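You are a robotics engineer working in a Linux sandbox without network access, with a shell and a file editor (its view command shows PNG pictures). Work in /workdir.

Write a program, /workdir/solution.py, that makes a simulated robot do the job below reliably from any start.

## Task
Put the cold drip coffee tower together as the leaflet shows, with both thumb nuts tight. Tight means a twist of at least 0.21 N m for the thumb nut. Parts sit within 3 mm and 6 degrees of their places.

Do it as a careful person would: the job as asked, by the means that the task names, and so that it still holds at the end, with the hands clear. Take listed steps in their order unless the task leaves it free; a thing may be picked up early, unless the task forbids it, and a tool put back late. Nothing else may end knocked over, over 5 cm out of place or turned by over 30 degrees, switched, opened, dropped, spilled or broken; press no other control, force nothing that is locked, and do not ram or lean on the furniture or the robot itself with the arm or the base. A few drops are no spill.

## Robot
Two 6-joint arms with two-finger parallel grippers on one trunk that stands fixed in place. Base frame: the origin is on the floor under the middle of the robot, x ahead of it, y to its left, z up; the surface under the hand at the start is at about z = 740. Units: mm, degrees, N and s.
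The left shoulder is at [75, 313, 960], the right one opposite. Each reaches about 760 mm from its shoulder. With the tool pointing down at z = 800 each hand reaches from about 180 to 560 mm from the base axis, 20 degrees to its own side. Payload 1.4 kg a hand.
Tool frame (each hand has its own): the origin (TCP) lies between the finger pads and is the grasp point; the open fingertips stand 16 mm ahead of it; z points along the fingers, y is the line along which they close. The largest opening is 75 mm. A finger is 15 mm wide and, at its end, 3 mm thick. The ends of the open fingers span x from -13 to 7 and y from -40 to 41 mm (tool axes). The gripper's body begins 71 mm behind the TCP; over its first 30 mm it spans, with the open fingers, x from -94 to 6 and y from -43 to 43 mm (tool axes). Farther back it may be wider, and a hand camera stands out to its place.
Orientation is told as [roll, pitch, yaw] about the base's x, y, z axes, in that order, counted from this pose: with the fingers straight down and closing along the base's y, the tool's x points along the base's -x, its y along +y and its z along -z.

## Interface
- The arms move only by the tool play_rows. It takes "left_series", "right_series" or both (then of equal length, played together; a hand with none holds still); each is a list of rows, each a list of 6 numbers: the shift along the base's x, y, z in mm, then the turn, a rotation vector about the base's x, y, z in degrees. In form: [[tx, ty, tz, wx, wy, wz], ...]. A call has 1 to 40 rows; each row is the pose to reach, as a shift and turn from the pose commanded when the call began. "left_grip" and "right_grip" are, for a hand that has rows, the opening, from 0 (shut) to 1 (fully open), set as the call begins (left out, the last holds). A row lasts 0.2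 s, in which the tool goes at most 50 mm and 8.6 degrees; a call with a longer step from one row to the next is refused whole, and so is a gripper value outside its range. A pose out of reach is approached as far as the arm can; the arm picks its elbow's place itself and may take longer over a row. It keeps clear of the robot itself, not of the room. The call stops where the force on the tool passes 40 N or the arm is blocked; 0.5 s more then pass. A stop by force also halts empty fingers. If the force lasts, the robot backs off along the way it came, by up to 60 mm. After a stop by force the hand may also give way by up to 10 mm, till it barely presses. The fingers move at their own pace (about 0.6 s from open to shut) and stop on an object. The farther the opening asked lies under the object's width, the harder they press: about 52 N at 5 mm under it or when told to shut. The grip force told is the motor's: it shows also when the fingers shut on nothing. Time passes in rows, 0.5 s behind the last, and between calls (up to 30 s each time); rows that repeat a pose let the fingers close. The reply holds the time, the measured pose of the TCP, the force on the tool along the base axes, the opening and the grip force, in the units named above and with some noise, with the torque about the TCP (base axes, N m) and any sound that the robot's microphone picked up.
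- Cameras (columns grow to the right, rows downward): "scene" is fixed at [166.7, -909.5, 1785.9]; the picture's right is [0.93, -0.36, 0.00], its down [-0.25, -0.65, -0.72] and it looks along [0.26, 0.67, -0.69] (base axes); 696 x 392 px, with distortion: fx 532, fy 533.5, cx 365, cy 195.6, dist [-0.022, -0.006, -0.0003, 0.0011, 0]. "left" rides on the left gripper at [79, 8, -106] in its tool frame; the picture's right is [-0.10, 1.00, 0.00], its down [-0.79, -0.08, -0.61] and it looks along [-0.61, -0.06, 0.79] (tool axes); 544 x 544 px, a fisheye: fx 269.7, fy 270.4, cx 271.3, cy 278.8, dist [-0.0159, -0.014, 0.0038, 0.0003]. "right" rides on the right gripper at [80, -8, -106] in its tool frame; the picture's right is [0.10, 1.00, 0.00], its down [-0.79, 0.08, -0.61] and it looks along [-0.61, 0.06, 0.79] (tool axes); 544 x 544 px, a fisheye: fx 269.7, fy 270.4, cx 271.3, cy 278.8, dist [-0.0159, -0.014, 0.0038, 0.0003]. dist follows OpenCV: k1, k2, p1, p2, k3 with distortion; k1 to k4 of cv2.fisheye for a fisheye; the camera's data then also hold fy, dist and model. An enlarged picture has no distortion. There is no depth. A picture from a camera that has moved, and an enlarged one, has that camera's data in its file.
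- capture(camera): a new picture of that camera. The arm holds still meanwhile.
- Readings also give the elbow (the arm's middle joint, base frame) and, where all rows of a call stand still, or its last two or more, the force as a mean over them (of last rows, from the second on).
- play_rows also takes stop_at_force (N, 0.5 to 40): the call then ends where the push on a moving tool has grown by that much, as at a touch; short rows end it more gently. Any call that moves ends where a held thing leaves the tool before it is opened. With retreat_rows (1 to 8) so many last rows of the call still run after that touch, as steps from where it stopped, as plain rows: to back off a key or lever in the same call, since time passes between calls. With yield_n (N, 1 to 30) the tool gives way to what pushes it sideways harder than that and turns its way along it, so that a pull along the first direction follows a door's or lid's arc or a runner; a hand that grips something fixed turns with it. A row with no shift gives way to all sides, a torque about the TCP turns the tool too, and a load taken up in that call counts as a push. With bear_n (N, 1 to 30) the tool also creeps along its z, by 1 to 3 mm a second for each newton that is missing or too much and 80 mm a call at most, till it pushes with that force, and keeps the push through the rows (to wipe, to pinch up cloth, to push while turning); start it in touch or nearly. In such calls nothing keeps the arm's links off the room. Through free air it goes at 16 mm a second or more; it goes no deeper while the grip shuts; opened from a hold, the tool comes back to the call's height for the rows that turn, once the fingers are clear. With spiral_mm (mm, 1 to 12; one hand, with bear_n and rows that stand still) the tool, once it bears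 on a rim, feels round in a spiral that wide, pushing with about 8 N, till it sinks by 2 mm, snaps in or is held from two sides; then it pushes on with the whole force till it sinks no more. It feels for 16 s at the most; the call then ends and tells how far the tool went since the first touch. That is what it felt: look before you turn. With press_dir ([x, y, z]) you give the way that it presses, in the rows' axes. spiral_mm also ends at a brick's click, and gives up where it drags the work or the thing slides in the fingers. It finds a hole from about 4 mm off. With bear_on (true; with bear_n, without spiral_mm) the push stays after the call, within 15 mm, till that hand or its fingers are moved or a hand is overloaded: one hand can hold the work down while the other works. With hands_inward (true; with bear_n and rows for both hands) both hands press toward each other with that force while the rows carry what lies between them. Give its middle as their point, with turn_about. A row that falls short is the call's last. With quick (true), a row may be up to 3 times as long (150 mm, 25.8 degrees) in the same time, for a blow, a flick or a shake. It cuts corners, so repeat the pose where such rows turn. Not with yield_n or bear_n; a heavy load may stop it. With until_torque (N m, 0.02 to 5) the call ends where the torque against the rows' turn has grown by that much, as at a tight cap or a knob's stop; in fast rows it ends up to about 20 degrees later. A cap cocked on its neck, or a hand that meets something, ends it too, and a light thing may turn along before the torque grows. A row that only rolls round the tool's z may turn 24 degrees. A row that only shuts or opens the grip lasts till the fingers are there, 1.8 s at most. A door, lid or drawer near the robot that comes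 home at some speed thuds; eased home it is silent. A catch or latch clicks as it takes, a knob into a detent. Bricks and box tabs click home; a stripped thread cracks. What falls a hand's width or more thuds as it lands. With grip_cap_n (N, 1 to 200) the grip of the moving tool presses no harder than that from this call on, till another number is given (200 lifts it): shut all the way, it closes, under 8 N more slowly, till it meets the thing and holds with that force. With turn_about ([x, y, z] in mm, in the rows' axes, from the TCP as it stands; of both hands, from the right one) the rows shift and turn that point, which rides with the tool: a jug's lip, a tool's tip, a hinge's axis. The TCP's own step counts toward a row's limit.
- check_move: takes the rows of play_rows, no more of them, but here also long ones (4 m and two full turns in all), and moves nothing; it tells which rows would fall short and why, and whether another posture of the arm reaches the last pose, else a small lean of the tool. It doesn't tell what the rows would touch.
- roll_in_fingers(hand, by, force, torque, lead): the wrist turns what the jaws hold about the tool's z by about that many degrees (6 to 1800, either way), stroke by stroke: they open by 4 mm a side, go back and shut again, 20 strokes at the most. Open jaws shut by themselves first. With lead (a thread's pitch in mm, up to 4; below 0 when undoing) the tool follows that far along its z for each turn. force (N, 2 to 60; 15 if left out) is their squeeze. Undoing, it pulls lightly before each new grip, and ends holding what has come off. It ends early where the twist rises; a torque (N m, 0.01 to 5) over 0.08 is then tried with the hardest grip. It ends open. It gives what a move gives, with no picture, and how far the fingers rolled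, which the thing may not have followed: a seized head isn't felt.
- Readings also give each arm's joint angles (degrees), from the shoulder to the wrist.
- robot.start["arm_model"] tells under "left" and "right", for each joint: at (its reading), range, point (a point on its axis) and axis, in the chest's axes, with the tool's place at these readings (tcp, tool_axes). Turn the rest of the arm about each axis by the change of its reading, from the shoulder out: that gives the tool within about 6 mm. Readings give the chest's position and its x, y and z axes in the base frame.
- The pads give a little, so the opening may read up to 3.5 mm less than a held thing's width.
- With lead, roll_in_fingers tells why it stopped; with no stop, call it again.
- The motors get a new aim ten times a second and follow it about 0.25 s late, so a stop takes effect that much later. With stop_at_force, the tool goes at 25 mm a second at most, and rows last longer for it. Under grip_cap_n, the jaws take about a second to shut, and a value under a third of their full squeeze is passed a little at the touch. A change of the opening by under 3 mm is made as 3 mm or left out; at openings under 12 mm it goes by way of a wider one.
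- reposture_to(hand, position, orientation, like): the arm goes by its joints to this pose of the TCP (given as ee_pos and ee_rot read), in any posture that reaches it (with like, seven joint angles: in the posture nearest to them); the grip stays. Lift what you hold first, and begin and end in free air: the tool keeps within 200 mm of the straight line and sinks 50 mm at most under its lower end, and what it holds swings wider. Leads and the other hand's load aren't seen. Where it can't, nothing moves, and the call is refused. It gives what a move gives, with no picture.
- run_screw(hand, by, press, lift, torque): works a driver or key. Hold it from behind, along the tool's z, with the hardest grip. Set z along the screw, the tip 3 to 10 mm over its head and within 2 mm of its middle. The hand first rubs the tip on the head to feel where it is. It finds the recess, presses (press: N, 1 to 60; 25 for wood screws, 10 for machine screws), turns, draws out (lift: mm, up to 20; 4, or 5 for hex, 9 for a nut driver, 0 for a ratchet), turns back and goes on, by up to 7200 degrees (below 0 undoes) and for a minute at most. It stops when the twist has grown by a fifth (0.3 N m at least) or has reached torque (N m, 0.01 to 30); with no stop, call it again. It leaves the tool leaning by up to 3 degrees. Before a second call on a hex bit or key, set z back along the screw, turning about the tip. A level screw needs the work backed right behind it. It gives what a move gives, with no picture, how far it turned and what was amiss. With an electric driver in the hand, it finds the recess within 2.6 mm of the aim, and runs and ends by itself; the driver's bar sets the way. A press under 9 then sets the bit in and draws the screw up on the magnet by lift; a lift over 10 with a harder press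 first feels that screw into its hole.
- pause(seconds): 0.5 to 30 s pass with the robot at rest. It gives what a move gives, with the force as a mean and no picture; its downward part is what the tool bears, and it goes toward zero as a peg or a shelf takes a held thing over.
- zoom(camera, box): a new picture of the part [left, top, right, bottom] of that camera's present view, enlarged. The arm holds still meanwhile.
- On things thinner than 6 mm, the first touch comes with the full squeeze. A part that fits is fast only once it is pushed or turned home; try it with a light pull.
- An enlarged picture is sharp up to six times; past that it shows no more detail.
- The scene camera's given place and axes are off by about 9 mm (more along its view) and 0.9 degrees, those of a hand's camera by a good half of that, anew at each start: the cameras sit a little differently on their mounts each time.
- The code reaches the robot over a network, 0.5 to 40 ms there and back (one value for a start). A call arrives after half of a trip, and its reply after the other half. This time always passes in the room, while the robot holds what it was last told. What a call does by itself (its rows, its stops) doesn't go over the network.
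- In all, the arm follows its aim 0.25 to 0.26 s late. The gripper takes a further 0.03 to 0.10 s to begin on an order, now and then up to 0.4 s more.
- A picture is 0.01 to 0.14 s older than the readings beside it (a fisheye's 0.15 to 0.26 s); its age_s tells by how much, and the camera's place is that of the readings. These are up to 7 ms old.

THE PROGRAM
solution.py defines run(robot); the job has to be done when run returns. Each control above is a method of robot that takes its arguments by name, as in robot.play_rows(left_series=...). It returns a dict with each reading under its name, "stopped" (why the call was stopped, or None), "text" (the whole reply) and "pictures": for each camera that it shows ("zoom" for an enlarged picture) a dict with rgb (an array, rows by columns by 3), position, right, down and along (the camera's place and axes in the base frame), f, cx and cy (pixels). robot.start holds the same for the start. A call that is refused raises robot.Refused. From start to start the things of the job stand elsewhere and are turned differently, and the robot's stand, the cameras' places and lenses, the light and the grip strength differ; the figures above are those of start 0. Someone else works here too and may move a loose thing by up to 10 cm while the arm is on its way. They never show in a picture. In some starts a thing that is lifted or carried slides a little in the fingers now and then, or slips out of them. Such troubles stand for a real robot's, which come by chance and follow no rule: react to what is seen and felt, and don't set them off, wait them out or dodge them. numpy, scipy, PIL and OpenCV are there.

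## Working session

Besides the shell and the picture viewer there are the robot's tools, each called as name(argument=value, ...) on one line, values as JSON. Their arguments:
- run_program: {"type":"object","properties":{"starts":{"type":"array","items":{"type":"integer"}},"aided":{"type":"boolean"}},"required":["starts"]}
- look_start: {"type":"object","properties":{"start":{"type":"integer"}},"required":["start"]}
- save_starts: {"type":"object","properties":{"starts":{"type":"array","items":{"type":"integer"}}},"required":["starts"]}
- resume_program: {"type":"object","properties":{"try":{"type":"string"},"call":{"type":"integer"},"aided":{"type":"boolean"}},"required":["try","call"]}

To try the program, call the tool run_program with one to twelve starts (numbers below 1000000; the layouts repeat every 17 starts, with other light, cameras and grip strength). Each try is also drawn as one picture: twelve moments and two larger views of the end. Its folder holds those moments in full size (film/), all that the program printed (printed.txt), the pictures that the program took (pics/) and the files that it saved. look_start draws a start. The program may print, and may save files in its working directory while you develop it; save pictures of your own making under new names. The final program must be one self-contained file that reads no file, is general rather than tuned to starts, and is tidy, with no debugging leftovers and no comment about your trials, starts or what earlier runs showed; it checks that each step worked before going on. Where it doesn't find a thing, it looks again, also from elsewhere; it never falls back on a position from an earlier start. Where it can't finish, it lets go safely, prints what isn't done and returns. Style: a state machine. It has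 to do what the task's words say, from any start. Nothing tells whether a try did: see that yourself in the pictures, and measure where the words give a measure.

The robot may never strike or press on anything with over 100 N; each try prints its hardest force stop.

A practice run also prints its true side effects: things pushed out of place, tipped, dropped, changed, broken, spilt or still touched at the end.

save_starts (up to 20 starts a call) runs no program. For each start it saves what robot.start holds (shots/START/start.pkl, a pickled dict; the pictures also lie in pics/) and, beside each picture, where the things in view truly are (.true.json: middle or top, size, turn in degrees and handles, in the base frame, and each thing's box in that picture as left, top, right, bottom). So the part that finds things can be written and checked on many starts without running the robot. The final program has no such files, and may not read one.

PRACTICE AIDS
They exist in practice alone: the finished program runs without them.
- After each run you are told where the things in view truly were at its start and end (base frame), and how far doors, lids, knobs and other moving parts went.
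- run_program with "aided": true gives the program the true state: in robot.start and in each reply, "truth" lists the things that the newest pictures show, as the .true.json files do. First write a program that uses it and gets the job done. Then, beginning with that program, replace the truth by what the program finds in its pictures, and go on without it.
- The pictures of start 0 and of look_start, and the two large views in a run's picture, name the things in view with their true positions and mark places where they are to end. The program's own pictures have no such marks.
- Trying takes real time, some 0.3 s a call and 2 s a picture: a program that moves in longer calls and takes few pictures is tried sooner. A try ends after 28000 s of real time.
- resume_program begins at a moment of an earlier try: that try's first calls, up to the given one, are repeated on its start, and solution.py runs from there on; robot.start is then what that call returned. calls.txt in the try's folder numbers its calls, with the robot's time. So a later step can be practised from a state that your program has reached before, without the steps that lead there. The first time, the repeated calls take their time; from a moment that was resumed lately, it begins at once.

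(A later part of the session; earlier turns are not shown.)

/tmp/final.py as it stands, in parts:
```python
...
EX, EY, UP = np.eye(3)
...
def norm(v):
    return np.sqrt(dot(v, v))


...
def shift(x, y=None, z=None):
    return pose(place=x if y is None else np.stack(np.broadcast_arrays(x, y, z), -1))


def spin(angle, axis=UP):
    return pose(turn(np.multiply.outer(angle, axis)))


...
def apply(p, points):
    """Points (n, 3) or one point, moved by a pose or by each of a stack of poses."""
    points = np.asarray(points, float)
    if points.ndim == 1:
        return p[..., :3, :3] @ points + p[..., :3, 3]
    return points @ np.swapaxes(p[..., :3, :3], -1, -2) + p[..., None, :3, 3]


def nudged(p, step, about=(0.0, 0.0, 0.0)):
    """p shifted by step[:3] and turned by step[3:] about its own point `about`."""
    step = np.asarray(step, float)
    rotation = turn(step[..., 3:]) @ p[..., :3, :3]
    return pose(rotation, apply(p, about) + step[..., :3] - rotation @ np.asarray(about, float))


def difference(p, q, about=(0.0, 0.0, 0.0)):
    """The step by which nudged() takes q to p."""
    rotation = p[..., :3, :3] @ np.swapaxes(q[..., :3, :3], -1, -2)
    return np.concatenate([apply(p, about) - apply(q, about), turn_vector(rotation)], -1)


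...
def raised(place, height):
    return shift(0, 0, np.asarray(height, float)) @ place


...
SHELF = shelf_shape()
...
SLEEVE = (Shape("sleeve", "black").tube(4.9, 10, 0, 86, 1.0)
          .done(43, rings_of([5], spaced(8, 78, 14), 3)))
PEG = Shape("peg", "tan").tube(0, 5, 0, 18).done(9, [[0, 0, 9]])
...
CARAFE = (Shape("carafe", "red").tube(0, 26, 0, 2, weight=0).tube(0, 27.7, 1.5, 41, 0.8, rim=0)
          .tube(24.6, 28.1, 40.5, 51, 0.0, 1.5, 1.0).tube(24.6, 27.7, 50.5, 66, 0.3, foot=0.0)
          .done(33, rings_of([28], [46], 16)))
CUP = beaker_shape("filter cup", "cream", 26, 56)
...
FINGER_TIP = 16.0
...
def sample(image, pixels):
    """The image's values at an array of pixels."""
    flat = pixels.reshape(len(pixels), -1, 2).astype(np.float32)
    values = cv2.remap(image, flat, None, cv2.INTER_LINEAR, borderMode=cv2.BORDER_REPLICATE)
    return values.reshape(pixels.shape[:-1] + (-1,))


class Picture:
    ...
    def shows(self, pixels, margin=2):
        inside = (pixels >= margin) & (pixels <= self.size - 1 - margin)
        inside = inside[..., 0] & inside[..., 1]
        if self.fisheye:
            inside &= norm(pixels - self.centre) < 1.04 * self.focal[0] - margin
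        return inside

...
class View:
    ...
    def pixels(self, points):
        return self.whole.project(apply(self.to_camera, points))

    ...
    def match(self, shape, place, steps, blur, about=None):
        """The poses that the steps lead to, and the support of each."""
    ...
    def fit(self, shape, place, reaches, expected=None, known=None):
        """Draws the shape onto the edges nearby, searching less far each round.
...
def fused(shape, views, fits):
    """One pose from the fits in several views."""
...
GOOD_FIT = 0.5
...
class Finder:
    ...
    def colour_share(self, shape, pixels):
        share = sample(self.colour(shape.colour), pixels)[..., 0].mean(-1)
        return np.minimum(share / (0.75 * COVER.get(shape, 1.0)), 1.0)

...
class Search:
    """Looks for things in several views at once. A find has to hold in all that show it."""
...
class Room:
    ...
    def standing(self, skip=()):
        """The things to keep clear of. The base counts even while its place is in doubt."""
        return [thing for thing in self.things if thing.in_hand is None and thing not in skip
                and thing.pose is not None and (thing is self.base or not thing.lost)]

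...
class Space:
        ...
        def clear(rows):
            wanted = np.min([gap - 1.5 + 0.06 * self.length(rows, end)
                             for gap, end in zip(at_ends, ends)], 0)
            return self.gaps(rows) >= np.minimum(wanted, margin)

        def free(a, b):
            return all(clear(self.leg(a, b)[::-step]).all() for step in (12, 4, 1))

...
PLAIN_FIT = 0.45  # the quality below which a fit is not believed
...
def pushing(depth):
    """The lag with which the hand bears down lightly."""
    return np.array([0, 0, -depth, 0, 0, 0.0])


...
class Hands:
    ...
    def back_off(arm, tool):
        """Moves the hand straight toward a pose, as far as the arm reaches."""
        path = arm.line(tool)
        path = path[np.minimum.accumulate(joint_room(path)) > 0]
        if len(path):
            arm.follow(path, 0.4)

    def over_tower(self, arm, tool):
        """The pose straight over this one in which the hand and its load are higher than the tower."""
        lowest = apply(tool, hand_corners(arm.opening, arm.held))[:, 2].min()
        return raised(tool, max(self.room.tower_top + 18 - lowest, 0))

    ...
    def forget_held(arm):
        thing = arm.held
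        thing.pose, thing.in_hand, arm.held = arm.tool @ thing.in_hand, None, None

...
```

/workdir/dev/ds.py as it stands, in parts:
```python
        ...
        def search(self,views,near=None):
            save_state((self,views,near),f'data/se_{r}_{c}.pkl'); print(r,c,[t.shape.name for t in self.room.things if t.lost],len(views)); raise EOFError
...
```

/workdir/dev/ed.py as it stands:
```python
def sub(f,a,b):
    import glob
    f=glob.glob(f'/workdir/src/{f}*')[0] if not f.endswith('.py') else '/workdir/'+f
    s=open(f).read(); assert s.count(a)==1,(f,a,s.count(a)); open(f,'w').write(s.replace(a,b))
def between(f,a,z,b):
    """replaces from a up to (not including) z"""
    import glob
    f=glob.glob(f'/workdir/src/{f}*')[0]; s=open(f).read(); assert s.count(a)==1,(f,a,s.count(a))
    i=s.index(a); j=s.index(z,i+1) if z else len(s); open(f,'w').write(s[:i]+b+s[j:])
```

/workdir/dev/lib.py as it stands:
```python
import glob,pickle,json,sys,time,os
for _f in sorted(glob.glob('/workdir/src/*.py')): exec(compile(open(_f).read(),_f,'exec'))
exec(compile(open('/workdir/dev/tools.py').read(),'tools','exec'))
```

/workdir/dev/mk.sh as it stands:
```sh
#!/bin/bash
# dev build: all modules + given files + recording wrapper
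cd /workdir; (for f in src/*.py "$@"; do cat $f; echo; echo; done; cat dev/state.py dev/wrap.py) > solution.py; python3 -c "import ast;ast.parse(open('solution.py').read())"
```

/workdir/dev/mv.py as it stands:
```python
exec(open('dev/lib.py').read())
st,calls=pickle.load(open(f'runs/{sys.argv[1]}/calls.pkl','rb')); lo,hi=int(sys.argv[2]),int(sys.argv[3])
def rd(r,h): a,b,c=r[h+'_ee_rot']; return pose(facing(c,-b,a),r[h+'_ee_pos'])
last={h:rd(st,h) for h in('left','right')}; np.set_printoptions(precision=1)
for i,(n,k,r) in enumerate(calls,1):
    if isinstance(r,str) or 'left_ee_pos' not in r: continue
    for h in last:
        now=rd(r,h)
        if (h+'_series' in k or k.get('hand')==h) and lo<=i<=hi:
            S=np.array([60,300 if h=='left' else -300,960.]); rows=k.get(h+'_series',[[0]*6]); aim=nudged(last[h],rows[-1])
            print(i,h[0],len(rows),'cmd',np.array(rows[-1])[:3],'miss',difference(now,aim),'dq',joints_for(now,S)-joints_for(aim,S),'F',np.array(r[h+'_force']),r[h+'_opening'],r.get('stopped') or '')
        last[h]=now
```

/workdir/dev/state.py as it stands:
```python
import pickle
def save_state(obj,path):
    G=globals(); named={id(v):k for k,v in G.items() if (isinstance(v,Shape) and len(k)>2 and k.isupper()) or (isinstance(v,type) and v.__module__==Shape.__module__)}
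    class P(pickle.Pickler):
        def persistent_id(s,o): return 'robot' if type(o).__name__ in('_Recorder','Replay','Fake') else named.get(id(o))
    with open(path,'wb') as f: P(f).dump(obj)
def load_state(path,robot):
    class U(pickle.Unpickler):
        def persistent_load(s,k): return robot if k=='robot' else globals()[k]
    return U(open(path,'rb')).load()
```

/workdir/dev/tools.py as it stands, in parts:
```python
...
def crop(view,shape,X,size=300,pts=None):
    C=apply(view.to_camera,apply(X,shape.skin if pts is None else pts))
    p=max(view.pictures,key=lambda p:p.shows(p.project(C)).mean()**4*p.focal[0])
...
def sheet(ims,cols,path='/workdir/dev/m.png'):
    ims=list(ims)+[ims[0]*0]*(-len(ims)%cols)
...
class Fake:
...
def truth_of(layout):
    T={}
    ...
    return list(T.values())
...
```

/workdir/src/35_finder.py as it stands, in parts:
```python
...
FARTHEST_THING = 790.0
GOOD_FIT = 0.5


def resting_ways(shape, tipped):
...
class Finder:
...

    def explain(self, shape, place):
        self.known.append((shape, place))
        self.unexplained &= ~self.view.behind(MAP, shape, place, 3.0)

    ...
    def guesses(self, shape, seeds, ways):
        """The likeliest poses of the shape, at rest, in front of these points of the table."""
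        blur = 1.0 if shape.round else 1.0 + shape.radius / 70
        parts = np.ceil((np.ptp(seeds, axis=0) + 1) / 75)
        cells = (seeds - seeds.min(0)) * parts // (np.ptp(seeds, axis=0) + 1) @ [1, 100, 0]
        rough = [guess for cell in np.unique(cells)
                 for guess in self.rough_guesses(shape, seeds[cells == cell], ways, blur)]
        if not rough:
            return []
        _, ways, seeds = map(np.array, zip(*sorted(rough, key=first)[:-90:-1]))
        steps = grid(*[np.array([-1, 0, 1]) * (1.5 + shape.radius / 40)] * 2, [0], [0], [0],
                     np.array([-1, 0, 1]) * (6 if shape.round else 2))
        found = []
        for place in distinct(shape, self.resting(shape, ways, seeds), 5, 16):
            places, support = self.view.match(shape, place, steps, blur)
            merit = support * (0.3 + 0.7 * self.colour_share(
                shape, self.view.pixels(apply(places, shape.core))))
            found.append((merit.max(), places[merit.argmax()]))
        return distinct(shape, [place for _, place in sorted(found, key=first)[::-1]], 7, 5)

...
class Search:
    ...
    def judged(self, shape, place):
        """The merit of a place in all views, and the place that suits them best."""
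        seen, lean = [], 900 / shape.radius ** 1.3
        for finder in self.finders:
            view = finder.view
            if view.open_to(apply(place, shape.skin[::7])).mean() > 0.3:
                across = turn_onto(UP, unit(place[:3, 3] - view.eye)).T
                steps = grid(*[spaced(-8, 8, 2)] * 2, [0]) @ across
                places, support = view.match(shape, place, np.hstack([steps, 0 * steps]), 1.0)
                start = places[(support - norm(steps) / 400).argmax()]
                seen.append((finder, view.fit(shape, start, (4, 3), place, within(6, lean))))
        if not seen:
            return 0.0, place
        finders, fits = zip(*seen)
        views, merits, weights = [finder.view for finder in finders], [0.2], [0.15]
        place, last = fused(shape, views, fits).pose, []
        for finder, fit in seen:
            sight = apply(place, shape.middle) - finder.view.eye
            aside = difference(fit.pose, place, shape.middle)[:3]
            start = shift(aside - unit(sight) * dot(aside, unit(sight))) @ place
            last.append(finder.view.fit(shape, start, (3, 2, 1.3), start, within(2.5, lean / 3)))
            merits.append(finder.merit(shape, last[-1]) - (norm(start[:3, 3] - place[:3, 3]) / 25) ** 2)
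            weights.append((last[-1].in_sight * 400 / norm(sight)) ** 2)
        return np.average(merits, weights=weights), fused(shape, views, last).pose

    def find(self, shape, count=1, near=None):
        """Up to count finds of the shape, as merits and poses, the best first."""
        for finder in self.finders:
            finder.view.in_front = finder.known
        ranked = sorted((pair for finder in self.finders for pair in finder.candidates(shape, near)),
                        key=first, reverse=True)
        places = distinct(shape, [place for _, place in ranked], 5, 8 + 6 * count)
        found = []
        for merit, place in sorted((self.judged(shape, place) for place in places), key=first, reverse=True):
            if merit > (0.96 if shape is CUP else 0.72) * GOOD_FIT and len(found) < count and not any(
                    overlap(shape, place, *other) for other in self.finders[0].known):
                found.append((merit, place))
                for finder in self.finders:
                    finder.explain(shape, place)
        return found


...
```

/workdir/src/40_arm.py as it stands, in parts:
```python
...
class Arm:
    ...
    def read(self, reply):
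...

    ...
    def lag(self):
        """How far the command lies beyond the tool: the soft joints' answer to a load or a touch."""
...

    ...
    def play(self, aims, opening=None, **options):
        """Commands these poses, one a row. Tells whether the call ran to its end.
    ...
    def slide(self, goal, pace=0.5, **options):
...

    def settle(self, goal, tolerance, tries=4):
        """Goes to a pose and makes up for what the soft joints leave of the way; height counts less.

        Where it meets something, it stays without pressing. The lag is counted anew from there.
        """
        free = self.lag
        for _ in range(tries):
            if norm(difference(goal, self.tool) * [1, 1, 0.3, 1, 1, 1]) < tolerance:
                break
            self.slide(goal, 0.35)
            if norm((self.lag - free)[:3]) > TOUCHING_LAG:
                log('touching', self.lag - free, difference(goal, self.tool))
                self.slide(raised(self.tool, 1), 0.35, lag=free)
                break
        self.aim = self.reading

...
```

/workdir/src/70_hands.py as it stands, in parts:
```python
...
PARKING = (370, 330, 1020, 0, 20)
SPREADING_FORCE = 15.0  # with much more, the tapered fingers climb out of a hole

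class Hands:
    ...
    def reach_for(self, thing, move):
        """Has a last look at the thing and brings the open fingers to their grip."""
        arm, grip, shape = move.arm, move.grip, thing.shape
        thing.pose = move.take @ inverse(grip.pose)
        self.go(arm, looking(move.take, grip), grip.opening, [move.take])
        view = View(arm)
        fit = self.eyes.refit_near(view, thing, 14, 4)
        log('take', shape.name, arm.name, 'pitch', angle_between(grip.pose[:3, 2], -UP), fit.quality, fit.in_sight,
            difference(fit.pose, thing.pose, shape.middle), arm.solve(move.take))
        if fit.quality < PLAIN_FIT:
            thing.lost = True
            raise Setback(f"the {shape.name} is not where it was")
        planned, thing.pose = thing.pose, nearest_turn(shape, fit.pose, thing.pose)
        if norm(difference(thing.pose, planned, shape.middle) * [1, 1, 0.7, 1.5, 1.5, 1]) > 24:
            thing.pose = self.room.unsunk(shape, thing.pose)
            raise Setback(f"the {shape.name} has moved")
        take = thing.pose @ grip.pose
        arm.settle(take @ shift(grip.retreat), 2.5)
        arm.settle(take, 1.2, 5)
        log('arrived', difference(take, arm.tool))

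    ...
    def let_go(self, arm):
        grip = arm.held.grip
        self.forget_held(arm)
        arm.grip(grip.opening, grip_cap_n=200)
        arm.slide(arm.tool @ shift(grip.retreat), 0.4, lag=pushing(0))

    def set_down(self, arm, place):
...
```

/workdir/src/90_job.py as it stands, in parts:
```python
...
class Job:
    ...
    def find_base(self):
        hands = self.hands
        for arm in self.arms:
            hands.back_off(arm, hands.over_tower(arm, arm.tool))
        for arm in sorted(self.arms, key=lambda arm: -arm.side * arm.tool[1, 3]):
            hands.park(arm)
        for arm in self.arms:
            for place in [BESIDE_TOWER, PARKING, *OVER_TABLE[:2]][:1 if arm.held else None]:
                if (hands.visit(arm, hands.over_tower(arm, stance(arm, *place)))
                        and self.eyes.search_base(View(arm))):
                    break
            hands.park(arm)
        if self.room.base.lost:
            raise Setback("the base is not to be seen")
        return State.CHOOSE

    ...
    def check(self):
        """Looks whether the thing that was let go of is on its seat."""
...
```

View /workdir/dev/m.png

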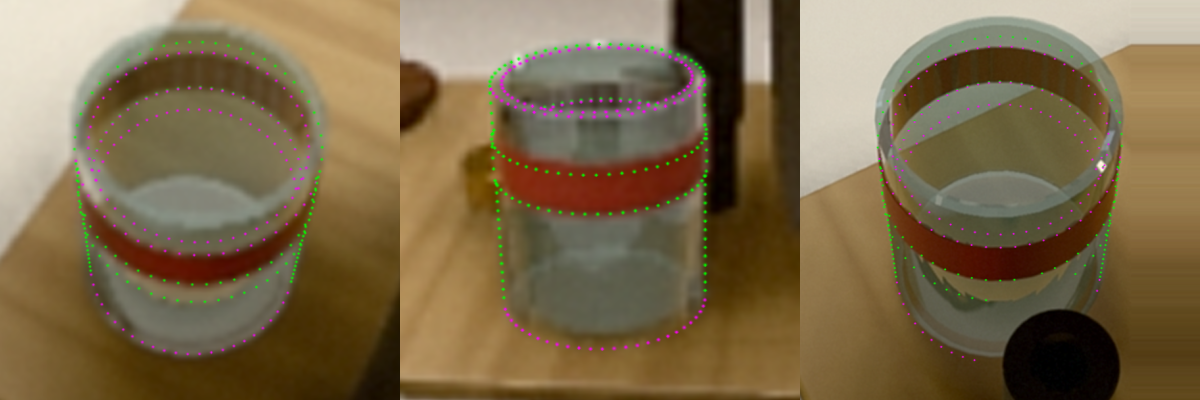

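```bash
cd /workdir && export OMP_NUM_THREADS=1 OPENBLAS_NUM_THREADS=1; cat runs/03[3-9]_*/log.txt runs/040_*/log.txt | grep found | sed 's/.*found //; s/\[.*\]//' | awk '{t=$(NF-1); n=$1; if(t>8) printf "%s:%d ", n, t}' | tr ' ' '\n' | sort | uniq | tr '\n' ' '; echo; python3 - <<'E'
exec(open('dev/lib.py').read())
print(sorted({(t['name'],t.get('tilt',0)) for n in range(17) for t in truth_of(n) if t.get('tilt',0)>3}))
E
cat > dev/tse.py <<'E'
# tse.py [pattern]: runs the dumped searches
exec(open('dev/lib.py').read())
out=[]
def log(*a):
    if a[0]=='found': out.append(f'{a[1]} {a[2]:.2f} {a[3].round()} {a[4]:.0f}')
fs=sorted(f for p in sys.argv[1:] for f in glob.glob(f'data/se_*{p}*.pkl'))
for f in fs:
    t0=time.time(); eyes,views,near=load_state(f,Fake({})); out.clear(); eyes.search(views,near); print(f[8:-4],*out,f'{time.time()-t0:.0f}s',flush=True)
E
python3 dev/tse.py 037 040 > /tmp/old1.txt & python3 dev/tse.py 039_start43_1 039_start46_1476 039_start42 > /tmp/old2.txt; wait; cat /tmp/old1.txt /tmp/old2.txt
```

```text
carafe:13 carafe:140 carafe:93 filter:138 filter:143 filter:145 filter:68 filter:69 filter:70 lid:12 lid:16 lid:17 lid:19 lid:22 shelf:12 shelf:70 shelf:8 shelf:89 sieve:14 sieve:15 sieve:16 sieve:17 tank:46 tank:64 tank:65 tank:89 tank:90 thumb:10 thumb:12 thumb:13 thumb:14 thumb:17 thumb:27 thumb:30 thumb:39 thumb:40 thumb:43 thumb:44 thumb:45 thumb:46 thumb:51 thumb:87 thumb:9 thumb:92 
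[('coffee sieve', 14), ('coffee sieve', 15), ('coffee sieve', 17), ('dripper shelf', 4), ('dripper shelf', 5), ('dripper shelf', 8), ('dripper shelf', 12), ('dripper tank', 46), ('dripper tank', 65), ('dripper tank', 90), ('filter cup', 70), ('knobbed lid', 13), ('knobbed lid', 16), ('knobbed lid', 18), ('knobbed lid', 21), ('small carafe', 14), ('thumb nut', 13), ('thumb nut', 28), ('thumb nut', 30), ('thumb nut', 37), ('thumb nut', 38), ('thumb nut', 45), ('thumb nut', 52), ('thumb nut', 90)]
037_start0_342 sleeve 0.65 [ 433. -259.  795.] 0 2s
037_start0_812 shelf 0.81 [704. 328. 754.] 8 2s
037_start0_844 shelf 0.81 [624. 325. 755.] 1 2s
037_start13_1422 tank 0.73 [554.  27. 768.] 90 2s
037_start2_520 filter cup 0.68 [ 753. -225.  768.] 70 5s
037_start2_542 filter cup 0.67 [ 752. -224.  768.] 70 5s
037_start5_331 sleeve 0.73 [ 418. -301.  797.] 0 2s
037_start8_1270 shelf 0.84 [594.  79. 754.] 0 2s
037_start8_277 carafe 0.42 [ 455. -337.  784.] 1 2s
037_start8_652 shelf 0.82 [535. 203. 754.] 0 4s
037_start8_788 8s
037_start8_810 6s
037_start8_862 6s
037_start8_96 8s
040_start35_852 shelf 0.83 [628. 304. 755.] 1 2s
040_start48_833 shelf 0.85 [597. -75. 754.] 0 3s
040_start50_221 carafe 0.37 [ 438. -138.  793.] 140 1s
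040_start50_274 carafe 0.55 [495.  40. 770.] 93 1s
040_start50_322 carafe 0.51 [ 295. -270.  777.] 1 1s
040_start50_698 shelf 0.53 [352.  61. 778.] 90 3s
040_start50_730 shelf 0.86 [628. 171. 754.] 5 2s
040_start50_769 shelf 0.87 [634. 175. 754.] 5 2s
040_start50_850 0s
040_start50_872 shelf 0.44 [790. -16. 799.] 70 9s
040_start59_1144 shelf 0.83 [558.  80. 754.] 0 2s
039_start42_471 shelf 0.81 [525. 143. 754.] 0 3s
039_start42_504 shelf 0.82 [526. 145. 754.] 0 2s
039_start43_1393 1s
039_start43_1416 thumb nut 0.55 [422. 231. 751.] 18 5s
039_start46_1476 thumb nut 0.70 [338. 269. 749.] 2 1s
```

```bash
cd /workdir && export OMP_NUM_THREADS=1 OPENBLAS_NUM_THREADS=1; python3 - <<'E'
exec(open('/workdir/dev/ed.py').read())
sub('35',"""                places, support = view.match(shape, place, np.hstack([steps, 0 * steps]), 1.0)
                start = places[(support - norm(steps) / 400).argmax()]""","""                places, support = finder.match(shape, place, np.hstack([steps, 0 * steps]), 1.0)
                start = places[(support - norm(steps) / 400).argmax()]""")
sub('35',"""            places, support = self.view.match(shape, place, steps, blur)
            merit = support * (0.3 + 0.7 * self.colour_share(
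                shape, self.view.pixels(apply(places, shape.core))))
            found.append((merit.max(), places[merit.argmax()]))""","""            places, support = self.match(shape, place, steps, blur)
            found.append((support.max(), places[support.argmax()]))""")
sub('35',"""    def explain(self, shape, place):""",'''    def match(self, shape, place, steps, blur):
        """The poses that the steps lead to, and how well edges and colour support each."""
        places, support = self.view.match(shape, place, steps, blur)
        share = self.colour_share(shape, self.view.pixels(apply(places, shape.core)))
        return places, support * (0.3 + 0.7 * share)

    def explain(self, shape, place):''')
sub('35',"""            if merit > (0.96 if shape is CUP else 0.72) * GOOD_FIT and len(found) < count and not any(""","""            if merit > LEAST_MERIT.get(shape, 0.45) and len(found) < count and not any(""")
sub('35',"""GOOD_FIT = 0.5
""","""GOOD_FIT = 0.5
LEAST_MERIT = {CARAFE: 0.37, CUP: 0.48, SHELF: 0.6}  # glass shows few edges; straight ones abound
""")
sub('35',"""        return np.average(merits, weights=weights), fused(shape, views, last).pose""","""        upside_down = 0 if shape in (SLEEVE, SHELF) else max(-place[2, 2], 0)
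        return np.average(merits, weights=weights) - 0.05 * upside_down, fused(shape, views, last).pose""")
E
cat > /tmp/b.py <<'E'
exec(open('dev/lib.py').read())
eyes,views,near=load_state('data/se_040_start50_872.pkl',Fake({}))
room=eyes.room; known=[(t.shape,t.pose) for t in room.standing() if t.shape is not PEG]
se=Search(views,room.surface,known); ims=[]
for f in se.finders:
    v=f.view
    for P in [shift(243,-73,740)@spin(a) for a in (130,)]:
        px=v.pixels(apply(P,SHELF.core))
        if v.whole.shows(px).mean()>.5:
            print(v.eye,np.percentile(sample(f.tones,px[None])[0],[20,50,80],axis=0).T.round(2).tolist(),f.colour_share(SHELF,px[None])); ims.append(crop(v,SHELF,P,330))
sheet(ims,4)
E
python3 /tmp/b.py; python3 dev/tse.py 040_start50 037_start8_277
```

```text
[ 250.94 -147.09 1086.96] [[-1.25, -1.01, -0.88], [0.04, 0.19, 0.23], [0.01, 0.12, 0.2]] [0.33]
037_start8_277 carafe 0.54 [ 455. -337.  785.] 1 2s
040_start50_221 carafe 0.53 [ 439. -138.  783.] 0 1s
040_start50_274 carafe 0.54 [495.  40. 770.] 93 1s
040_start50_322 carafe 0.52 [ 295. -270.  777.] 1 1s
040_start50_698 3s
040_start50_730 shelf 0.86 [628. 171. 754.] 5 2s
040_start50_769 shelf 0.87 [634. 175. 754.] 5 2s
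040_start50_850 0s
040_start50_872 9s
```

View /workdir/dev/m.png

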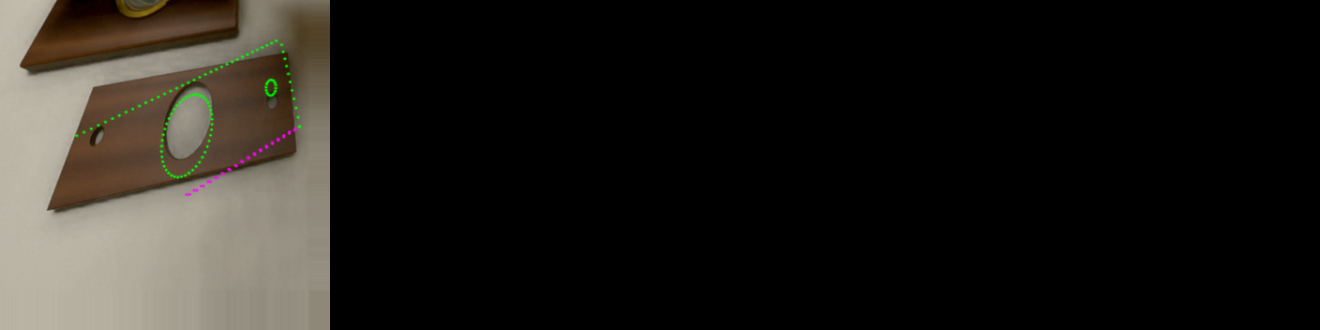

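```bash
cd /workdir && export OMP_NUM_THREADS=1 OPENBLAS_NUM_THREADS=1; grep -H -B3 'slipped\|left the tool' runs/03[3-9]_*/log.txt runs/040_*/log.txt | grep -v '^--' | cut -c6-170; python3 dev/mv.py 037_start13 1410 1420;  python3 dev/mv.py 039_start43 1380 1392; cat src/80_nuts* src/75_base*
```

```text
034_start6/log.txt-[196 231s] X 32 0 26.4 26.4
034_start6/log.txt-[200 232s] take shelf left pitch 32.0 0.81 0.98 [-0.1 -0.3 -0.2  0.2 -0.1 -0.3] [ 8.9 53.6 78.5 21.3 21.3 30.9]
034_start6/log.txt-[204 242s] gripped 28.6 [-0.1  0.1 -0.  -0.  -0.2  0. ] [ 0.9 -0.9  0.7 -0.3 -0.4 -0.2]
034_start6/log.txt:[205 244s] X 32 1 FAIL the shelf has slipped out of the fingers
034_start6/log.txt-[423 471s] X 22 0 27.1 27.1
034_start6/log.txt-[427 473s] take shelf left pitch 22.0 0.76 0.92 [ 0.1  1.1  0.7 -0.2  0.   0.2] [  2.   69.8  44.   47.5 -11.5 -35.9]
034_start6/log.txt-[430 482s] gripped 29.9 [-0.9  0.4 -1.7 -0.1  0.2 -0.3] [-0.  -0.5  0.5 -0.2  0.2 -0.1]
034_start6/log.txt:[431 484s] X 22 1 FAIL the shelf has slipped out of the fingers
034_start9/log.txt-[203 227s] X 32 0 26.6 27.4
034_start9/log.txt-[207 229s] take shelf left pitch 32.0 0.86 1.0 [ 0.8 -0.4 -0.7 -0.2 -0.2  0.7] [-17.1  50.8  82.5  19.2 -24.6 -43.4]
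034_start9/log.txt-[211 239s] gripped 28.6 [-0.4  0.4  0.2 -0.  -0.   0.1] [ 0.4  0.6  0.4 -0.2  0.1  0.1]
034_start9/log.txt:[212 240s] X 32 1 FAIL the shelf has slipped out of the fingers
036_start6/log.txt-[859 662s] stirred [ -2.4  -0.1 -10.9] [-0.2  1.4 -5.9  1.7  0.3 -0.9]
036_start6/log.txt-[860 664s]   down -25 [ -1.8  -1.2 -11.4] [ -0.5   1.6 -13.6   1.9   1.   -0.8] [-3.1  1.5  5.1] 29.3
036_start6/log.txt-[861 666s]   down -9.36 [-1.5 -0.6 -9.1] [-0.5  1.3 -0.3  0.8  0.1 -1.1] [-1.5  4.  -3.6] 29.3
036_start6/log.txt:[862 675s] SETBACK Setback('the shelf has slipped out of the fingers') 
036_start6/log.txt-[1255 1227s] take thumb nut left pitch 0.0 0.72 1.0 [ 1.7 -0.5 -3.8 -5.9 -0.6  5.1] [  3.4  27.5 142.7 -35.5   2.1  -1.4]
036_start6/log.txt-[1259 1233s] gripped 25.1 [-0.5 -0.5 -1.   0.1 -0.1 -0. ] [ 1.6 -0.1  0.3  0.2 -0.5 -0.2]
036_start6/log.txt-[1260 1235s] -- SET_DOWN
036_start6/log.txt:[1262 1237s] stopped play_rows stopped in row 7 (left hand): the held thing left the tool; the commanded pose is now the measured one
036_start6/log.txt:[1262 1237s] SETBACK Setback('the thumb nut has slipped out of the fingers') 
037_start10/log.txt-[187 167s] pull left 1 3.25 [ 259.6 -151.1    4.3] [298.1  -0.5  68.9]
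037_start10/log.txt-[193 171s] near 0.65 0.73 [-2.3  1.6  2.1 -1.6  0.3 -0.1]
037_start10/log.txt-[196 177s] gripped 7.8 [ 0.3  1.6 -1.1  0.3  0.1 -0. ]
037_start10/log.txt:[197 182s] stopped play_rows stopped in row 22 (left hand): the held thing left the tool; the commanded pose is now the measured one
037_start13/log.txt-[1415 1502s] arrived [ 0.9 -0.1  1.3  0.2 -0.3  0.2]
037_start13/log.txt-[1416 1503s] gripped 54.5 [-0.3  0.6  1.2  0.2  0.4  0.4]
037_start13/log.txt-[1417 1505s] -- SET_DOWN
037_start13/log.txt:[1419 1507s] stopped play_rows stopped in row 6 (right hand): the held thing left the tool; the commanded pose is now the measured one
037_start13/log.txt:[1419 1507s] SETBACK Setback('the tank has slipped out of the fingers') 
039_start36/log.txt-[1062 1010s] take shelf left pitch 22.0 0.85 1.0 [-3.6 -0.5 -6.2  0.2  0.2  0.3] [-1.8 51.  78.6 24.8 -1.  -0.1]
039_start36/log.txt-[1064 1014s] arrived [ 0.   0.1 -1.6 -0.1  0.2  0. ]
039_start36/log.txt-[1065 1016s] gripped 75.0 [ 2.3  1.5  2.   0.6 -0.5  0. ]
039_start36/log.txt:[1067 1022s] stopped play_rows stopped in row 4 (left hand): the held thing left the tool; the commanded pose is now the measured one
039_start36/log.txt-[1207 1108s]   down -4 [ 0.2 -0.3 -2.4] [ 0.7 -0.3 -1.6  0.1  0.2 -0. ] [ 3.3 -4.6  1.6] 29.9
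039_start36/log.txt-[1208 1110s]   down -9 [-0.6  0.6 -7.6] [ 0.2 -0.5 -1.2 -0.  -0.  -0. ] [-1.3  0.  -1.1] 29.9
039_start36/log.txt-[1209 1111s]   down -14 [-0.2 -0.  -8.1] [ 0.7  0.3 -6.   0.3  0.2 -0. ] [1.3 0.5 1. ] 29.9
039_start36/log.txt:[1210 1113s] SETBACK Setback('the shelf has slipped out of the fingers') 
039_start41/log.txt-[1030 909s]   down 3 [ 0.1 -0.6  2.5] [-1.1 -0.5  0.6  0.1 -0.1 -0.1] [ 3.2 -4.8  0.7] 28.9
039_start41/log.txt-[1031 910s]   down 0 [ 0.  -0.9 -0. ] [-2.4 -1.1 -0.   0.   0.1 -0.5] [ 1.  -1.6 -0.7] 29.2
039_start41/log.txt-[1032 911s]   down -4 [ 0.  -0.8 -4.3] [-3.  -1.2  0.   0.1  0.3 -0.5] [-2.2  2.7 -1.7] 29.2
039_start41/log.txt:[1033 912s] SETBACK Setback('the shelf has slipped out of the fingers') 
039_start42/log.txt-[189 148s] pull left 1 [ 283.2 -145.6 -179.2] [301.3  11.9  97.4]
039_start42/log.txt-[195 153s] near 0.63 0.78 [ 5.3 -5.5  3.4 -1.7  0.1  0.2]
039_start42/log.txt-[198 159s] gripped 7.8 [-0.3 -0.9  1.4 -0.1  0.3 -0.2]
039_start42/log.txt:[199 164s] stopped play_rows stopped in row 25 (left hand): the held thing left the tool; the commanded pose is now the measured one
039_start43/log.txt-[769 612s]   down -14 [  0.3  -0.5 -14.5] [-0.6 -0.3  0.3  0.   0.2 -0.1] [ 0.1  0.8 -1.5] 29.1
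039_start43/log.txt-[770 613s]   down -19 [  0.2  -0.6 -19.1] [-1.2 -0.7 -0.1  0.   0.2 -0.3] [ 2.5 -4.4  0.7] 29.1
039_start43/log.txt-[771 614s]   down -26 [  0.2  -0.9 -26.4] [-1.  -0.3 -0.1  0.1  0.3 -0.3] [ 2.8 -4.   0.8] 29.1
039_start43/log.txt:[772 616s] SETBACK Setback('the shelf has slipped out of the fingers') 
039_start43/log.txt-[1382 1287s] take thumb nut left pitch 5.0 0.74 1.0 [-3.9 -1.1 -1.1  6.5 -2.6 -7.6] [-15.7  22.9 142.4 -27.7  -9.7  -7.5]
039_start43/log.txt-[1388 1294s] arrived [-0.2  0.3 -0.2 -0.1 -0.   0.2]
039_start43/log.txt-[1389 1296s] gripped 25.1 [ 0.3  0.5  0.1  0.1 -0.   0.3]
039_start43/log.txt:[1390 1298s] stopped play_rows stopped in row 6 (left hand): the held thing left the tool; the commanded pose is now the measured one
039_start43/log.txt:[1390 1298s] SETBACK Setback('the thumb nut has slipped out of the fingers') 
040_start48/log.txt-[176 139s] pull left -1 [ 341.3 -142.9    2.2] [307.5  63.  -77.6]
040_start48/log.txt-[182 144s] near 0.72 0.81 [ 0.7 -4.3  2.7 -0.8  0.1  0.1]
040_start48/log.txt-[185 149s] gripped 7.6 [-0.  -0.4 -1.8  0.2  0.4 -0.4]
040_start48/log.txt:[186 156s] stopped play_rows stopped in row 31 (left hand): the held thing left the tool; the commanded pose is now the measured one
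040_start50/log.txt-[813 776s] -- RECOVER
040_start50/log.txt-[814 778s] -- CHOOSE
040_start50/log.txt-[814 778s] -- FIND_BASE
040_start50/log.txt:[820 786s] SETBACK Setback('the shelf has slipped out of the fingers') 
1410 r 6 cmd [  2.4   1.5 -31.8] miss [ 0.8 -0.4 -0.5  0.2  0.  -0.1] dq [-0.1  0.2 -0.1 -0.1 -0.2  0.1] F [-0.4  0.   0.2] 74.9 
1411 r 7 cmd [ 24.8  29.1 -33.3] miss [-0.2 -2.4 -1.6  0.3  0.   0.2] dq [-0.4  0.   0.4 -0.4 -0.6 -0.3] F [-2.3 -0.4  0.4] 74.9 
1412 r 2 cmd [0.2 2.4 1.6] miss [ 1.5  0.6  1.  -0.1 -0.2  0.3] dq [ 0.   0.2 -0.5  0.3 -0.1 -0.3] F [-1.9 -1.2  0.4] 74.9 
1413 r 2 cmd [-1.6 -0.7 -1.1] miss [ 0.9  1.   0.4 -0.2 -0.1 -0.2] dq [ 0.2  0.1 -0.4  0.2  0.4  0.1] F [ 1.  -0.9  0.3] 74.9 
1414 r 2 cmd [-0.8 -1.5 -0.3] miss [-2.1 -1.1 -3.8 -0.1  0.2 -0.3] dq [ 0.   0.1  0.7 -0.6  0.2  0.2] F [3.2 0.1 0.7] 74.9 
1415 r 2 cmd [2.7 0.3 4.1] miss [-1.1  0.4 -1.5 -0.2  0.4 -0.2] dq [ 0.1  0.1 -0.2  0.4  0.2  0.2] F [-1.2 -0.4 -0.4] 74.9 
1416 r 2 cmd [0. 0. 0.] miss [-0.2  0.3  1.3  0.2  0.3  0.4] dq [-0.1  0.  -0.5  0.9 -0.6 -0.2] F [-2.3 -0.1  0.3] 54.5 
1417 r 7 cmd [-0.2 -0.1 42.5] miss [ -5.5  -1.8 -12.3  -0.5   1.2  -0.2] dq [ 0.   0.6  1.1 -0.6  0.3  0.2] F [-0.2 -0.4 -1.9] 54.5 
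1419 r 6 cmd [-100.2   62.8   11.4] miss [ 7.5 -0.6  8.9  0.3 -1.6 -0.5] dq [-0.3 -0.6 -0.5 -0.4  0.4 -0.1] F [-0.7 -0.2  0. ] 0.0 stopped in row 6 (right hand): the held thing left the tool; the commanded pose is now the measured one
1380 l 21 cmd [ 194.   150.2 -300. ] miss [ 1.7 -0.5  2.3 -0.1 -0.2 -0. ] dq [ 0.  -0.2 -0.3  0.3  0.1 -0. ] F [0.4 0.2 0.5] 49.9 
1383 l 7 cmd [ -0.4   0.7 -26.1] miss [-0.9  0.4 -0.7 -0.1  0.3  0.1] dq [ 0.1 -0.   0.   0.2  0.1 -0.1] F [0.6 0.4 0.2] 49.9 
1384 l 5 cmd [ 12.2  -0.4 -12.9] miss [-1.7 -0.4 -1.8  0.2  0.1  0.2] dq [-0.3  0.3  0.2 -0.2 -0.5 -0.3] F [-1.4  0.3  1.6] 49.9 
1385 l 2 cmd [1.9 0.4 2.3] miss [-1.2  0.8 -2.  -0.1  0.2 -0.3] dq [ 0.3  0.3  0.2 -0.4  0.5  0.3] F [-0.9  0.7 -0.7] 49.9 
1386 l 2 cmd [ 1. -2.  2.] miss [ 1.8  0.1  0.9 -0.1 -0.3 -0. ] dq [ 0.1  0.  -0.2 -0.1  0.1  0.1] F [0.9 0.  1.5] 49.9 
1387 l 2 cmd [-1.7 -0.3 -0.7] miss [-1.1  0.1 -0.3  0.1  0.1 -0.1] dq [-0.  -0.1  0.2 -0.1  0.   0.1] F [-0.2  0.6 -1.1] 49.9 
1388 l 2 cmd [1.  0.2 0. ] miss [ 0.3 -0.2  0.3  0.   0.  -0.2] dq [ 0.  -0.  -0.1  0.2  0.1  0.2] F [ 0.   0.3 -0.4] 49.9 
1389 l 2 cmd [0. 0. 0.] miss [ 0.2  0.2  0.1  0.1 -0.   0.3] dq [-0.1  0.  -0.1  0.1 -0.3 -0.2] F [ 0.4 -0.8 -0.5] 25.1 
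1390 l 8 cmd [ 0.  -0.  42.2] miss [-0.9 -0.5 -8.5 -0.1  0.1 -0.2] dq [-0.1  1.8  0.7 -2.4  0.1  0. ] F [ 0.  -0.5 -0.5] 0.0 stopped in row 6 (left hand): the held thing left the tool; the commanded pose is now the measured one
1392 l 2 cmd [0. 0. 0.] miss [-0.5  0.2 -0.4  0.1  0.2  0.1] dq [-0.   0.  -0.1  0.3 -0.1 -0. ] F [-0.9  0.9 -0.2] 49.9 
# ----------------------------------------------------------------------------------------------
# Screwing on the thumb nuts. The hand leans so far that its wrist stands over the rod.
# ----------------------------------------------------------------------------------------------

NUT_OPENING = 44.0
TIGHT = 0.31  # N m to turn a nut up to, beyond what the arm reads while it turns empty


def about_rod(seat, angles):
    """The turns about the upright line through the seat."""
    return shift(seat) @ spin(angles) @ shift(-seat)


def some_of(stroke):
    return list(stroke[::len(stroke) // 4 + 1]) + list(stroke[-1:])


class NutTurner:
    def __init__(self, room, hands):
        self.room, self.hands = room, hands
        self.alarm = 0.1

    @staticmethod
    def stroke_from(arm, tool, seat):
        """The poses of the longest clockwise stroke that the joints allow, this one among them."""
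        tools = about_rod(seat, np.arange(180, -180, -3)) @ tool
        joints = arm.solve(np.stack([tools, raised(tools, 25)]))
        good = (joint_room(joints) > [[4], [2]]).all(0) & (np.abs(joints[0, :, 5]) < 80)
        middle = np.where(good, np.abs(joints[0, :, 5]), np.inf).argmin()
        tools, good = (np.roll(a, len(good) // 2 - middle, 0) for a in (tools, good))
        runs = np.cumsum(~good)
        return tools[good & (runs == runs[len(good) // 2])]

    def start(self, arm, place):
        """Sets the held nut on the rod and turns it in. Tells whether it withstands a light pull."""
        hands, carry = self.hands, arm.lag
        self.alarm, hands.eyes.pushed = 0.1, 1.0
        tools = self.stroke_from(arm, hands.tool_for(arm, raised(place, -2)), place[:3, 3])
        if len(tools) < 12:
            raise Setback("the thumb nut has turned too far in the fingers")
        for height in (11, 8, 4, -2):
            arm.slide(hands.tool_for(arm, raised(place, height)), 0.2,
                      lag=np.r_[arm.lag[:2], carry[2], arm.lag[3:]])
            log('  nut down', height, hands.height_over(arm, place), arm.lag - carry, arm.force)
        tools = tools[norm(difference(tools, arm.tool)).argmin():]
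        for part in np.array_split(tools, min(4, len(tools))):
            arm.follow(arm.solve(part), 0.4, lag=carry)
            log('first', len(tools) * 3, hands.height_over(arm, place), arm.lag - carry, arm.force, arm.moment * 100)
            if abs(arm.lag[5] - carry[5]) > 4:
                break
        before = arm.tool
        arm.slide(before, 0.2, lag=carry + pushing(-12))
        risen = difference(arm.tool, before)[2]
        log('pulled', risen, arm.force)
        if risen < 4:
            arm.slide(before, 0.2, lag=pushing(0))
            hands.forget_held(arm)
            arm.grip(NUT_OPENING)
        return risen < 4

    def stroke(self, arm, seat):
        """The poses of a stroke with the fingers around the nut."""
        strokes = [self.stroke_from(arm, drawn_back(pose(facing(0, pitch), seat + UP * 11.5), 10), seat)
                   for pitch in (15, 25, 35, 45)]
        return max(strokes, key=lambda stroke: min(len(stroke), 40))

    @staticmethod
    def turn_open(arm, tools, at, **options):
        now = norm(difference(tools, arm.tool)).argmin()
        arm.follow(arm.solve(tools[np.linspace(now, at, abs(now - at) + 1).astype(int)]), **options)

    def grip_anew(self, arm, tools, at, force):
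        """Turns the open hand to a pose of the stroke and shuts it there."""
        self.turn_open(arm, tools, at, lag=pushing(0))
        arm.settle(tools[at], 1.2, 2)
        arm.grip(0, grip_cap_n=force)
        log('  gripped', arm.opening, difference(arm.tool, tools[at]), arm.moment * 100)
        if abs(arm.opening - 27) > 4:
            raise Setback("the fingers have missed the thumb nut")

    @staticmethod
    def let_go(arm):
        arm.slide(arm.tool, 0.3, lag=pushing(0))
        arm.grip(NUT_OPENING)

    def run_down(self, arm, seat):
        """Gives the nut one stroke. Tells whether it ran free to the end."""
        tools = self.stroke(arm, seat)
        self.grip_anew(arm, tools, 0, 14)
        free = arm.follow(arm.solve(tools), 0.6, until_torque=self.alarm)
        log('stroke', free, 3 * norm(difference(tools, arm.tool)).argmin(), arm.lag, arm.moment * 100)
        self.let_go(arm)
        return free

    def tighten(self, arm, seat):
        """Turns the nut on in small steps. Tells whether it has become tight."""
        tools, idle, twists = self.stroke(arm, seat), [], []
        start = max(len(tools) // 2 - 6, 0)
        self.turn_open(arm, tools, start, lag=pushing(0))
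        for _ in range(12):
            idle.append(self.turn_a_little(arm))
        self.grip_anew(arm, tools, start, 200)
        while len(twists) < 45 and not (len(twists) > 2 and np.mean(twists[-3:]) > TIGHT):
            twists.append(self.turn_a_little(arm) - np.median(idle[3:]))
        log('tightened', (np.array(idle) * 100).round().astype(int), (np.array(twists) * 100).round().astype(int), arm.lag)
        self.let_go(arm)
        self.hands.eyes.pushed = 3.0
        return np.mean(twists[-3:]) > TIGHT - 0.05

    @staticmethod
    def turn_a_little(arm):
        """Gives the twist that the arm reads then, its own friction included."""
        arm.play(np.array([nudged(arm.aim, [0, 0, 0, 0, 0, -1.2], [0, 0, 10])] * 2))
        return arm.moment[2]
# ----------------------------------------------------------------------------------------------
# Sliding the base to where both arms can work on the top of the tower.
# ----------------------------------------------------------------------------------------------

WORK_PLACE = np.array([320.0, 0.0, 90.0])
WORK_LEEWAY = np.array([18.0, 22.0, 9.0])
TRAIL = 132.0
PULL_HEIGHT, PULL_OPENING = 85.0, 36.0


def off_work_place(stations):
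    """How far the base is from the work place; up to 1 is near enough."""
    off = stations - WORK_PLACE
    off[..., 2] = wrapped(off[..., 2], 180)
    return norm(off / WORK_LEEWAY)


def dragged(stations, rod, ends, count=12):
    """Where the base passes while one of its rods is pulled straight to the given places.

    A point near the other rod trails behind. Also tells how much of the way is a push.
    """
    way = hinge(stations[..., 2], 2)[..., :2, 0] * rod
    start = stations[..., :2] + ROD_X * way
    step, passed, pushed = (ends - start) / count, [], 0.0
    for i in range(1, count + 1):
        pushed = pushed + np.maximum(-dot(step, way), 0)
        way = unit(way * TRAIL + step)
        passed.append(np.concatenate([start + i * step - ROD_X * way,
                                      heading(way * rod)[..., None]], -1))
    return np.stack(passed, -2), pushed


class BaseMover:
    def __init__(self, room, hands):
        self.room, self.hands = room, hands

    def lane(self):
        """Points around all that the base covers now, on its way and at the work place."""
        corners = grid([-1, 1], [-1, 1], [0])
        return np.vstack([apply(self.room.base.pose, corners * [110, 65, 0]),
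                          apply(Calibration.on_table(WORK_PLACE), corners * [140, 95, 0])])

    def in_the_way(self):
        """The loose things on the bare table in the base's lane."""
        room, hull = self.room, ConvexHull(self.lane()[:, :2]).equations
        return [thing for thing in room.lying_about()
                if room.floor(thing.middle[None], -10)[0] == TABLE
                and (apply(thing.pose, thing.shape.skin)[:, :2] @ hull[:, :2].T + hull[:, 2]).max(1).min() < 0]

    def pulls(self, base):
        """Pulls, as a rod and the stations passed, in the order of how well a second one ends."""
        room = self.room
        free = room.free_table([thing for thing in room.things if thing is base or thing.fitted]).reshape(len(MAP_X), len(MAP_Y))
        rim = np.array([p for p in grid(spaced(-100, 100, 25), spaced(-55, 55, 28), [0])
                        if abs(p[0]) == 100 or abs(p[1]) == 55])

        def cost(passed, pushed):
            cells = (apply(Calibration.on_table(passed[..., 1::2, :]), rim)[..., :2]
                     - [MAP_X[0], MAP_Y[0]]) / MAP_STEP
            i, j = np.moveaxis(np.clip(cells, 0, np.array(free.shape) - 1).astype(int), -1, 0)
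            return np.maximum(14 - free[i, j].min(-1), 0).sum(-1) / 25 + pushed / 60

        here = np.r_[base.pose[:2, 3], heading(base.pose[:3, 0])]
        firsts = grid(spaced(260, 420, 16), spaced(-150, 150, 17))
        seconds = np.vstack([grid([-16, 0, 16], [-30, -10, 10, 30]) + WORK_PLACE[:2] + [0, y]
                             for y in (-ROD_X, ROD_X)])
        found = []
        for rod in (1, -1):
            passed, pushed = dragged(here, rod, firsts)
            then, pushed_then = dragged(passed[:, None, -1], -rod, seconds)
            rest = (cost(then, pushed_then) + off_work_place(then[..., -1, :])).min(1) + 0.7
            total = cost(passed, pushed) + np.minimum(rest, off_work_place(passed[:, -1]))
            found += [(value, rod, np.vstack([here, way])) for value, way in zip(total, passed)]
        return [pull[1:] for pull in sorted(found, key=lambda pull: pull[0])]

    def hand_way(self, arm, base, rod, stations):
        """The cost and the poses of a hand that leads the rod through these stations."""
        places, here = Calibration.on_table(stations), base.pose
        points = apply(places, [ROD_X * rod, 0, PULL_HEIGHT])
        course, best = heading(points - arm.stand), (np.inf, None)
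        for at_start, at_end in grid(*[[0, -20, 20, -40, 40]] * 2):
            tools = pose(facing(course + np.linspace(at_start, at_end, len(course)), 70), points)
            tools = drawn_back(tools, 3)
            joints = arm.solve(np.vstack([drawn_back(tools[[0, -1]], 26), tools[::2]]))
            cost = least = strain(joints).max()
            for row, place in zip(joints, np.vstack([places[[0, -1]], places[::2]])):
                if cost < best[0]:
                    self.room.move_tower(place)
                    gap = Space(self.room, arm, PULL_OPENING, alone=True).gaps(row[None])[0]
                    cost = max(cost, least + 12 / min(gap, 10) if gap > 4 else np.inf)
            if cost < best[0]:
                best = cost, tools
        self.room.move_tower(here)
        return best

    def pull(self):
        """Makes one pull toward the work place."""
        base = self.room.base
        for rod, stations in self.pulls(base)[:40]:
            _, tools, arm = min(((*self.hand_way(arm, base, rod, stations), arm)
                                 for arm in self.room.arms), key=first)
            if tools is not None:
                break
        else:
            raise Setback("no way to slide the base")
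        log('pull', arm.name, rod, stations[0], stations[-1])
        hands, planned = self.hands, base.pose
        hands.park(arm.twin)
        hands.go(arm, drawn_back(tools[0], 30), PULL_OPENING)
        fit = hands.eyes.refit_near(View(arm), base, 8, 0.6)
        hands.eyes.lose_base()
        error = difference(fit.pose, planned, [ROD_X * rod, 0, PULL_HEIGHT])
        log('near', fit.quality, fit.in_sight, error)
        if fit.quality < PLAIN_FIT - 0.05:
            raise Setback("the base is not where it was")
        take = shift(*error[:2], 0) @ tools[0]
        arm.settle(drawn_back(take, 26), 3)
        arm.settle(take, 3, 1)
        arm.grip(0, grip_cap_n=25)
        log('gripped', arm.opening, difference(arm.tool, take))
        if arm.opening < 3:
            raise Setback("the fingers have missed the rod")
        arm.follow(arm.solve(tools[1:]), 0.25)
        log('pulled', difference(arm.tool, tools[-1]), arm.force)
        arm.slide(nudged(arm.tool, difference(tools[-1], arm.tool) * [1, 1, 0, 0, 0, 0]), 0.2)
        log('pulled', difference(arm.tool, tools[-1]), arm.force, arm.opening)
        arm.slide(arm.tool, 0.3, lag=pushing(0))
        arm.grip(PULL_OPENING, grip_cap_n=200)
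        self.room.move_tower(shift(*difference(arm.tool, tools[-1])[:2], 0)
                             @ Calibration.on_table(stations[-1]))
        log('expected', base.pose[:2, 3], heading(base.pose[:3, 0]))
        arm.slide(drawn_back(arm.tool, 26), 0.4)
        arm.slide(raised(arm.tool, 160), 0.7)
        hands.park(arm)
```

```bash
cd /workdir && export OMP_NUM_THREADS=1 OPENBLAS_NUM_THREADS=1; grep -n 'LAG' src/40_arm* | head; grep -n -A12 '^def nudged' src/10*; python3 - <<'E'
exec(open('/workdir/dev/ed.py').read())
sub('70',"""        grip = arm.held.grip
        self.forget_held(arm)
        arm.grip(grip.opening, grip_cap_n=200)
        arm.slide(arm.tool @ shift(grip.retreat), 0.4, lag=pushing(0))
""",'''        """Opens the grip and draws the fingers clear. One that stays caught is rocked free."""
        grip = arm.held.grip
        self.forget_held(arm)
        arm.grip(grip.opening, grip_cap_n=200)
        arm.slide(arm.tool @ shift(grip.retreat), 0.4, lag=pushing(0))
        for angle in (3, 5, 7):
            if norm(arm.lag[:3]) > CAUGHT_LAG:
                turns = np.kron(np.eye(3), np.sin(np.arange(1, 13) * np.pi / 6)).T * angle
                arm.play(nudged(arm.aim, np.hstack([0 * turns, turns]), UP * FINGER_TIP))
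                log('rocked', angle, arm.lag, arm.force)
''')
sub('70',"""SPREADING_FORCE = 15.0""","""CAUGHT_LAG = 15.0
SPREADING_FORCE = 15.0""")
sub('40',"""        for _ in range(tries):
            if norm(difference(goal, self.tool) * [1, 1, 0.3, 1, 1, 1]) < tolerance:""","""        for tried in range(tries):
            if norm(difference(goal, self.tool) * [1, 1, 0.3, 1, 1, 1]) < tolerance * max(tried / 2.5, 1):""")
sub('70',"arm.settle(take, 1.2, 5)","arm.settle(take, 1.2, 8)")
sub('75',"if fit.quality < PLAIN_FIT - 0.05:","if fit.quality < PLAIN_FIT - 0.08:")
sub('90',"hands.back_off(arm, hands.over_tower(arm, arm.tool))","hands.back_off(arm, raised(hands.over_tower(arm, arm.tool), 20 * bool(arm.held)))")
E
cat > dev/x9.py <<'E'
RESUME='/workdir/runs/040_start50/state_680.pkl'
def run(robot):
    job=load_state(RESUME,robot); arm=job.arms[0]; print('was',arm.lag); arm.read(robot.pause(seconds=0.5)); print('is',arm.lag,arm.force)
    for angle in (3, 5, 7):
        if norm(arm.lag[:3]) > CAUGHT_LAG or angle==3:
            turns = np.kron(np.eye(3), np.sin(np.arange(1, 13) * np.pi / 6)).T * angle
            arm.play(nudged(arm.aim, np.hstack([0 * turns, turns]), UP * FINGER_TIP))
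            print('rocked', angle, arm.lag, arm.force)
    job.check()
E
bash dev/mk.sh dev/x9.py
```

```text
9:TOUCHING_LAG, MOST_LAG = 11.0, 60.0
166:            if norm(self.lag[:3]) > MOST_LAG:
219:            if norm((self.lag - free)[:3]) > TOUCHING_LAG:
76:def nudged(p, step, about=(0.0, 0.0, 0.0)):
77-    """p shifted by step[:3] and turned by step[3:] about its own point `about`."""
78-    step = np.asarray(step, float)
79-    rotation = turn(step[..., 3:]) @ p[..., :3, :3]
80-    return pose(rotation, apply(p, about) + step[..., :3] - rotation @ np.asarray(about, float))
81-
82-
83-def difference(p, q, about=(0.0, 0.0, 0.0)):
84-    """The step by which nudged() takes q to p."""
85-    rotation = p[..., :3, :3] @ np.swapaxes(q[..., :3, :3], -1, -2)
86-    return np.concatenate([apply(p, about) - apply(q, about), turn_vector(rotation)], -1)
87-
88-
```

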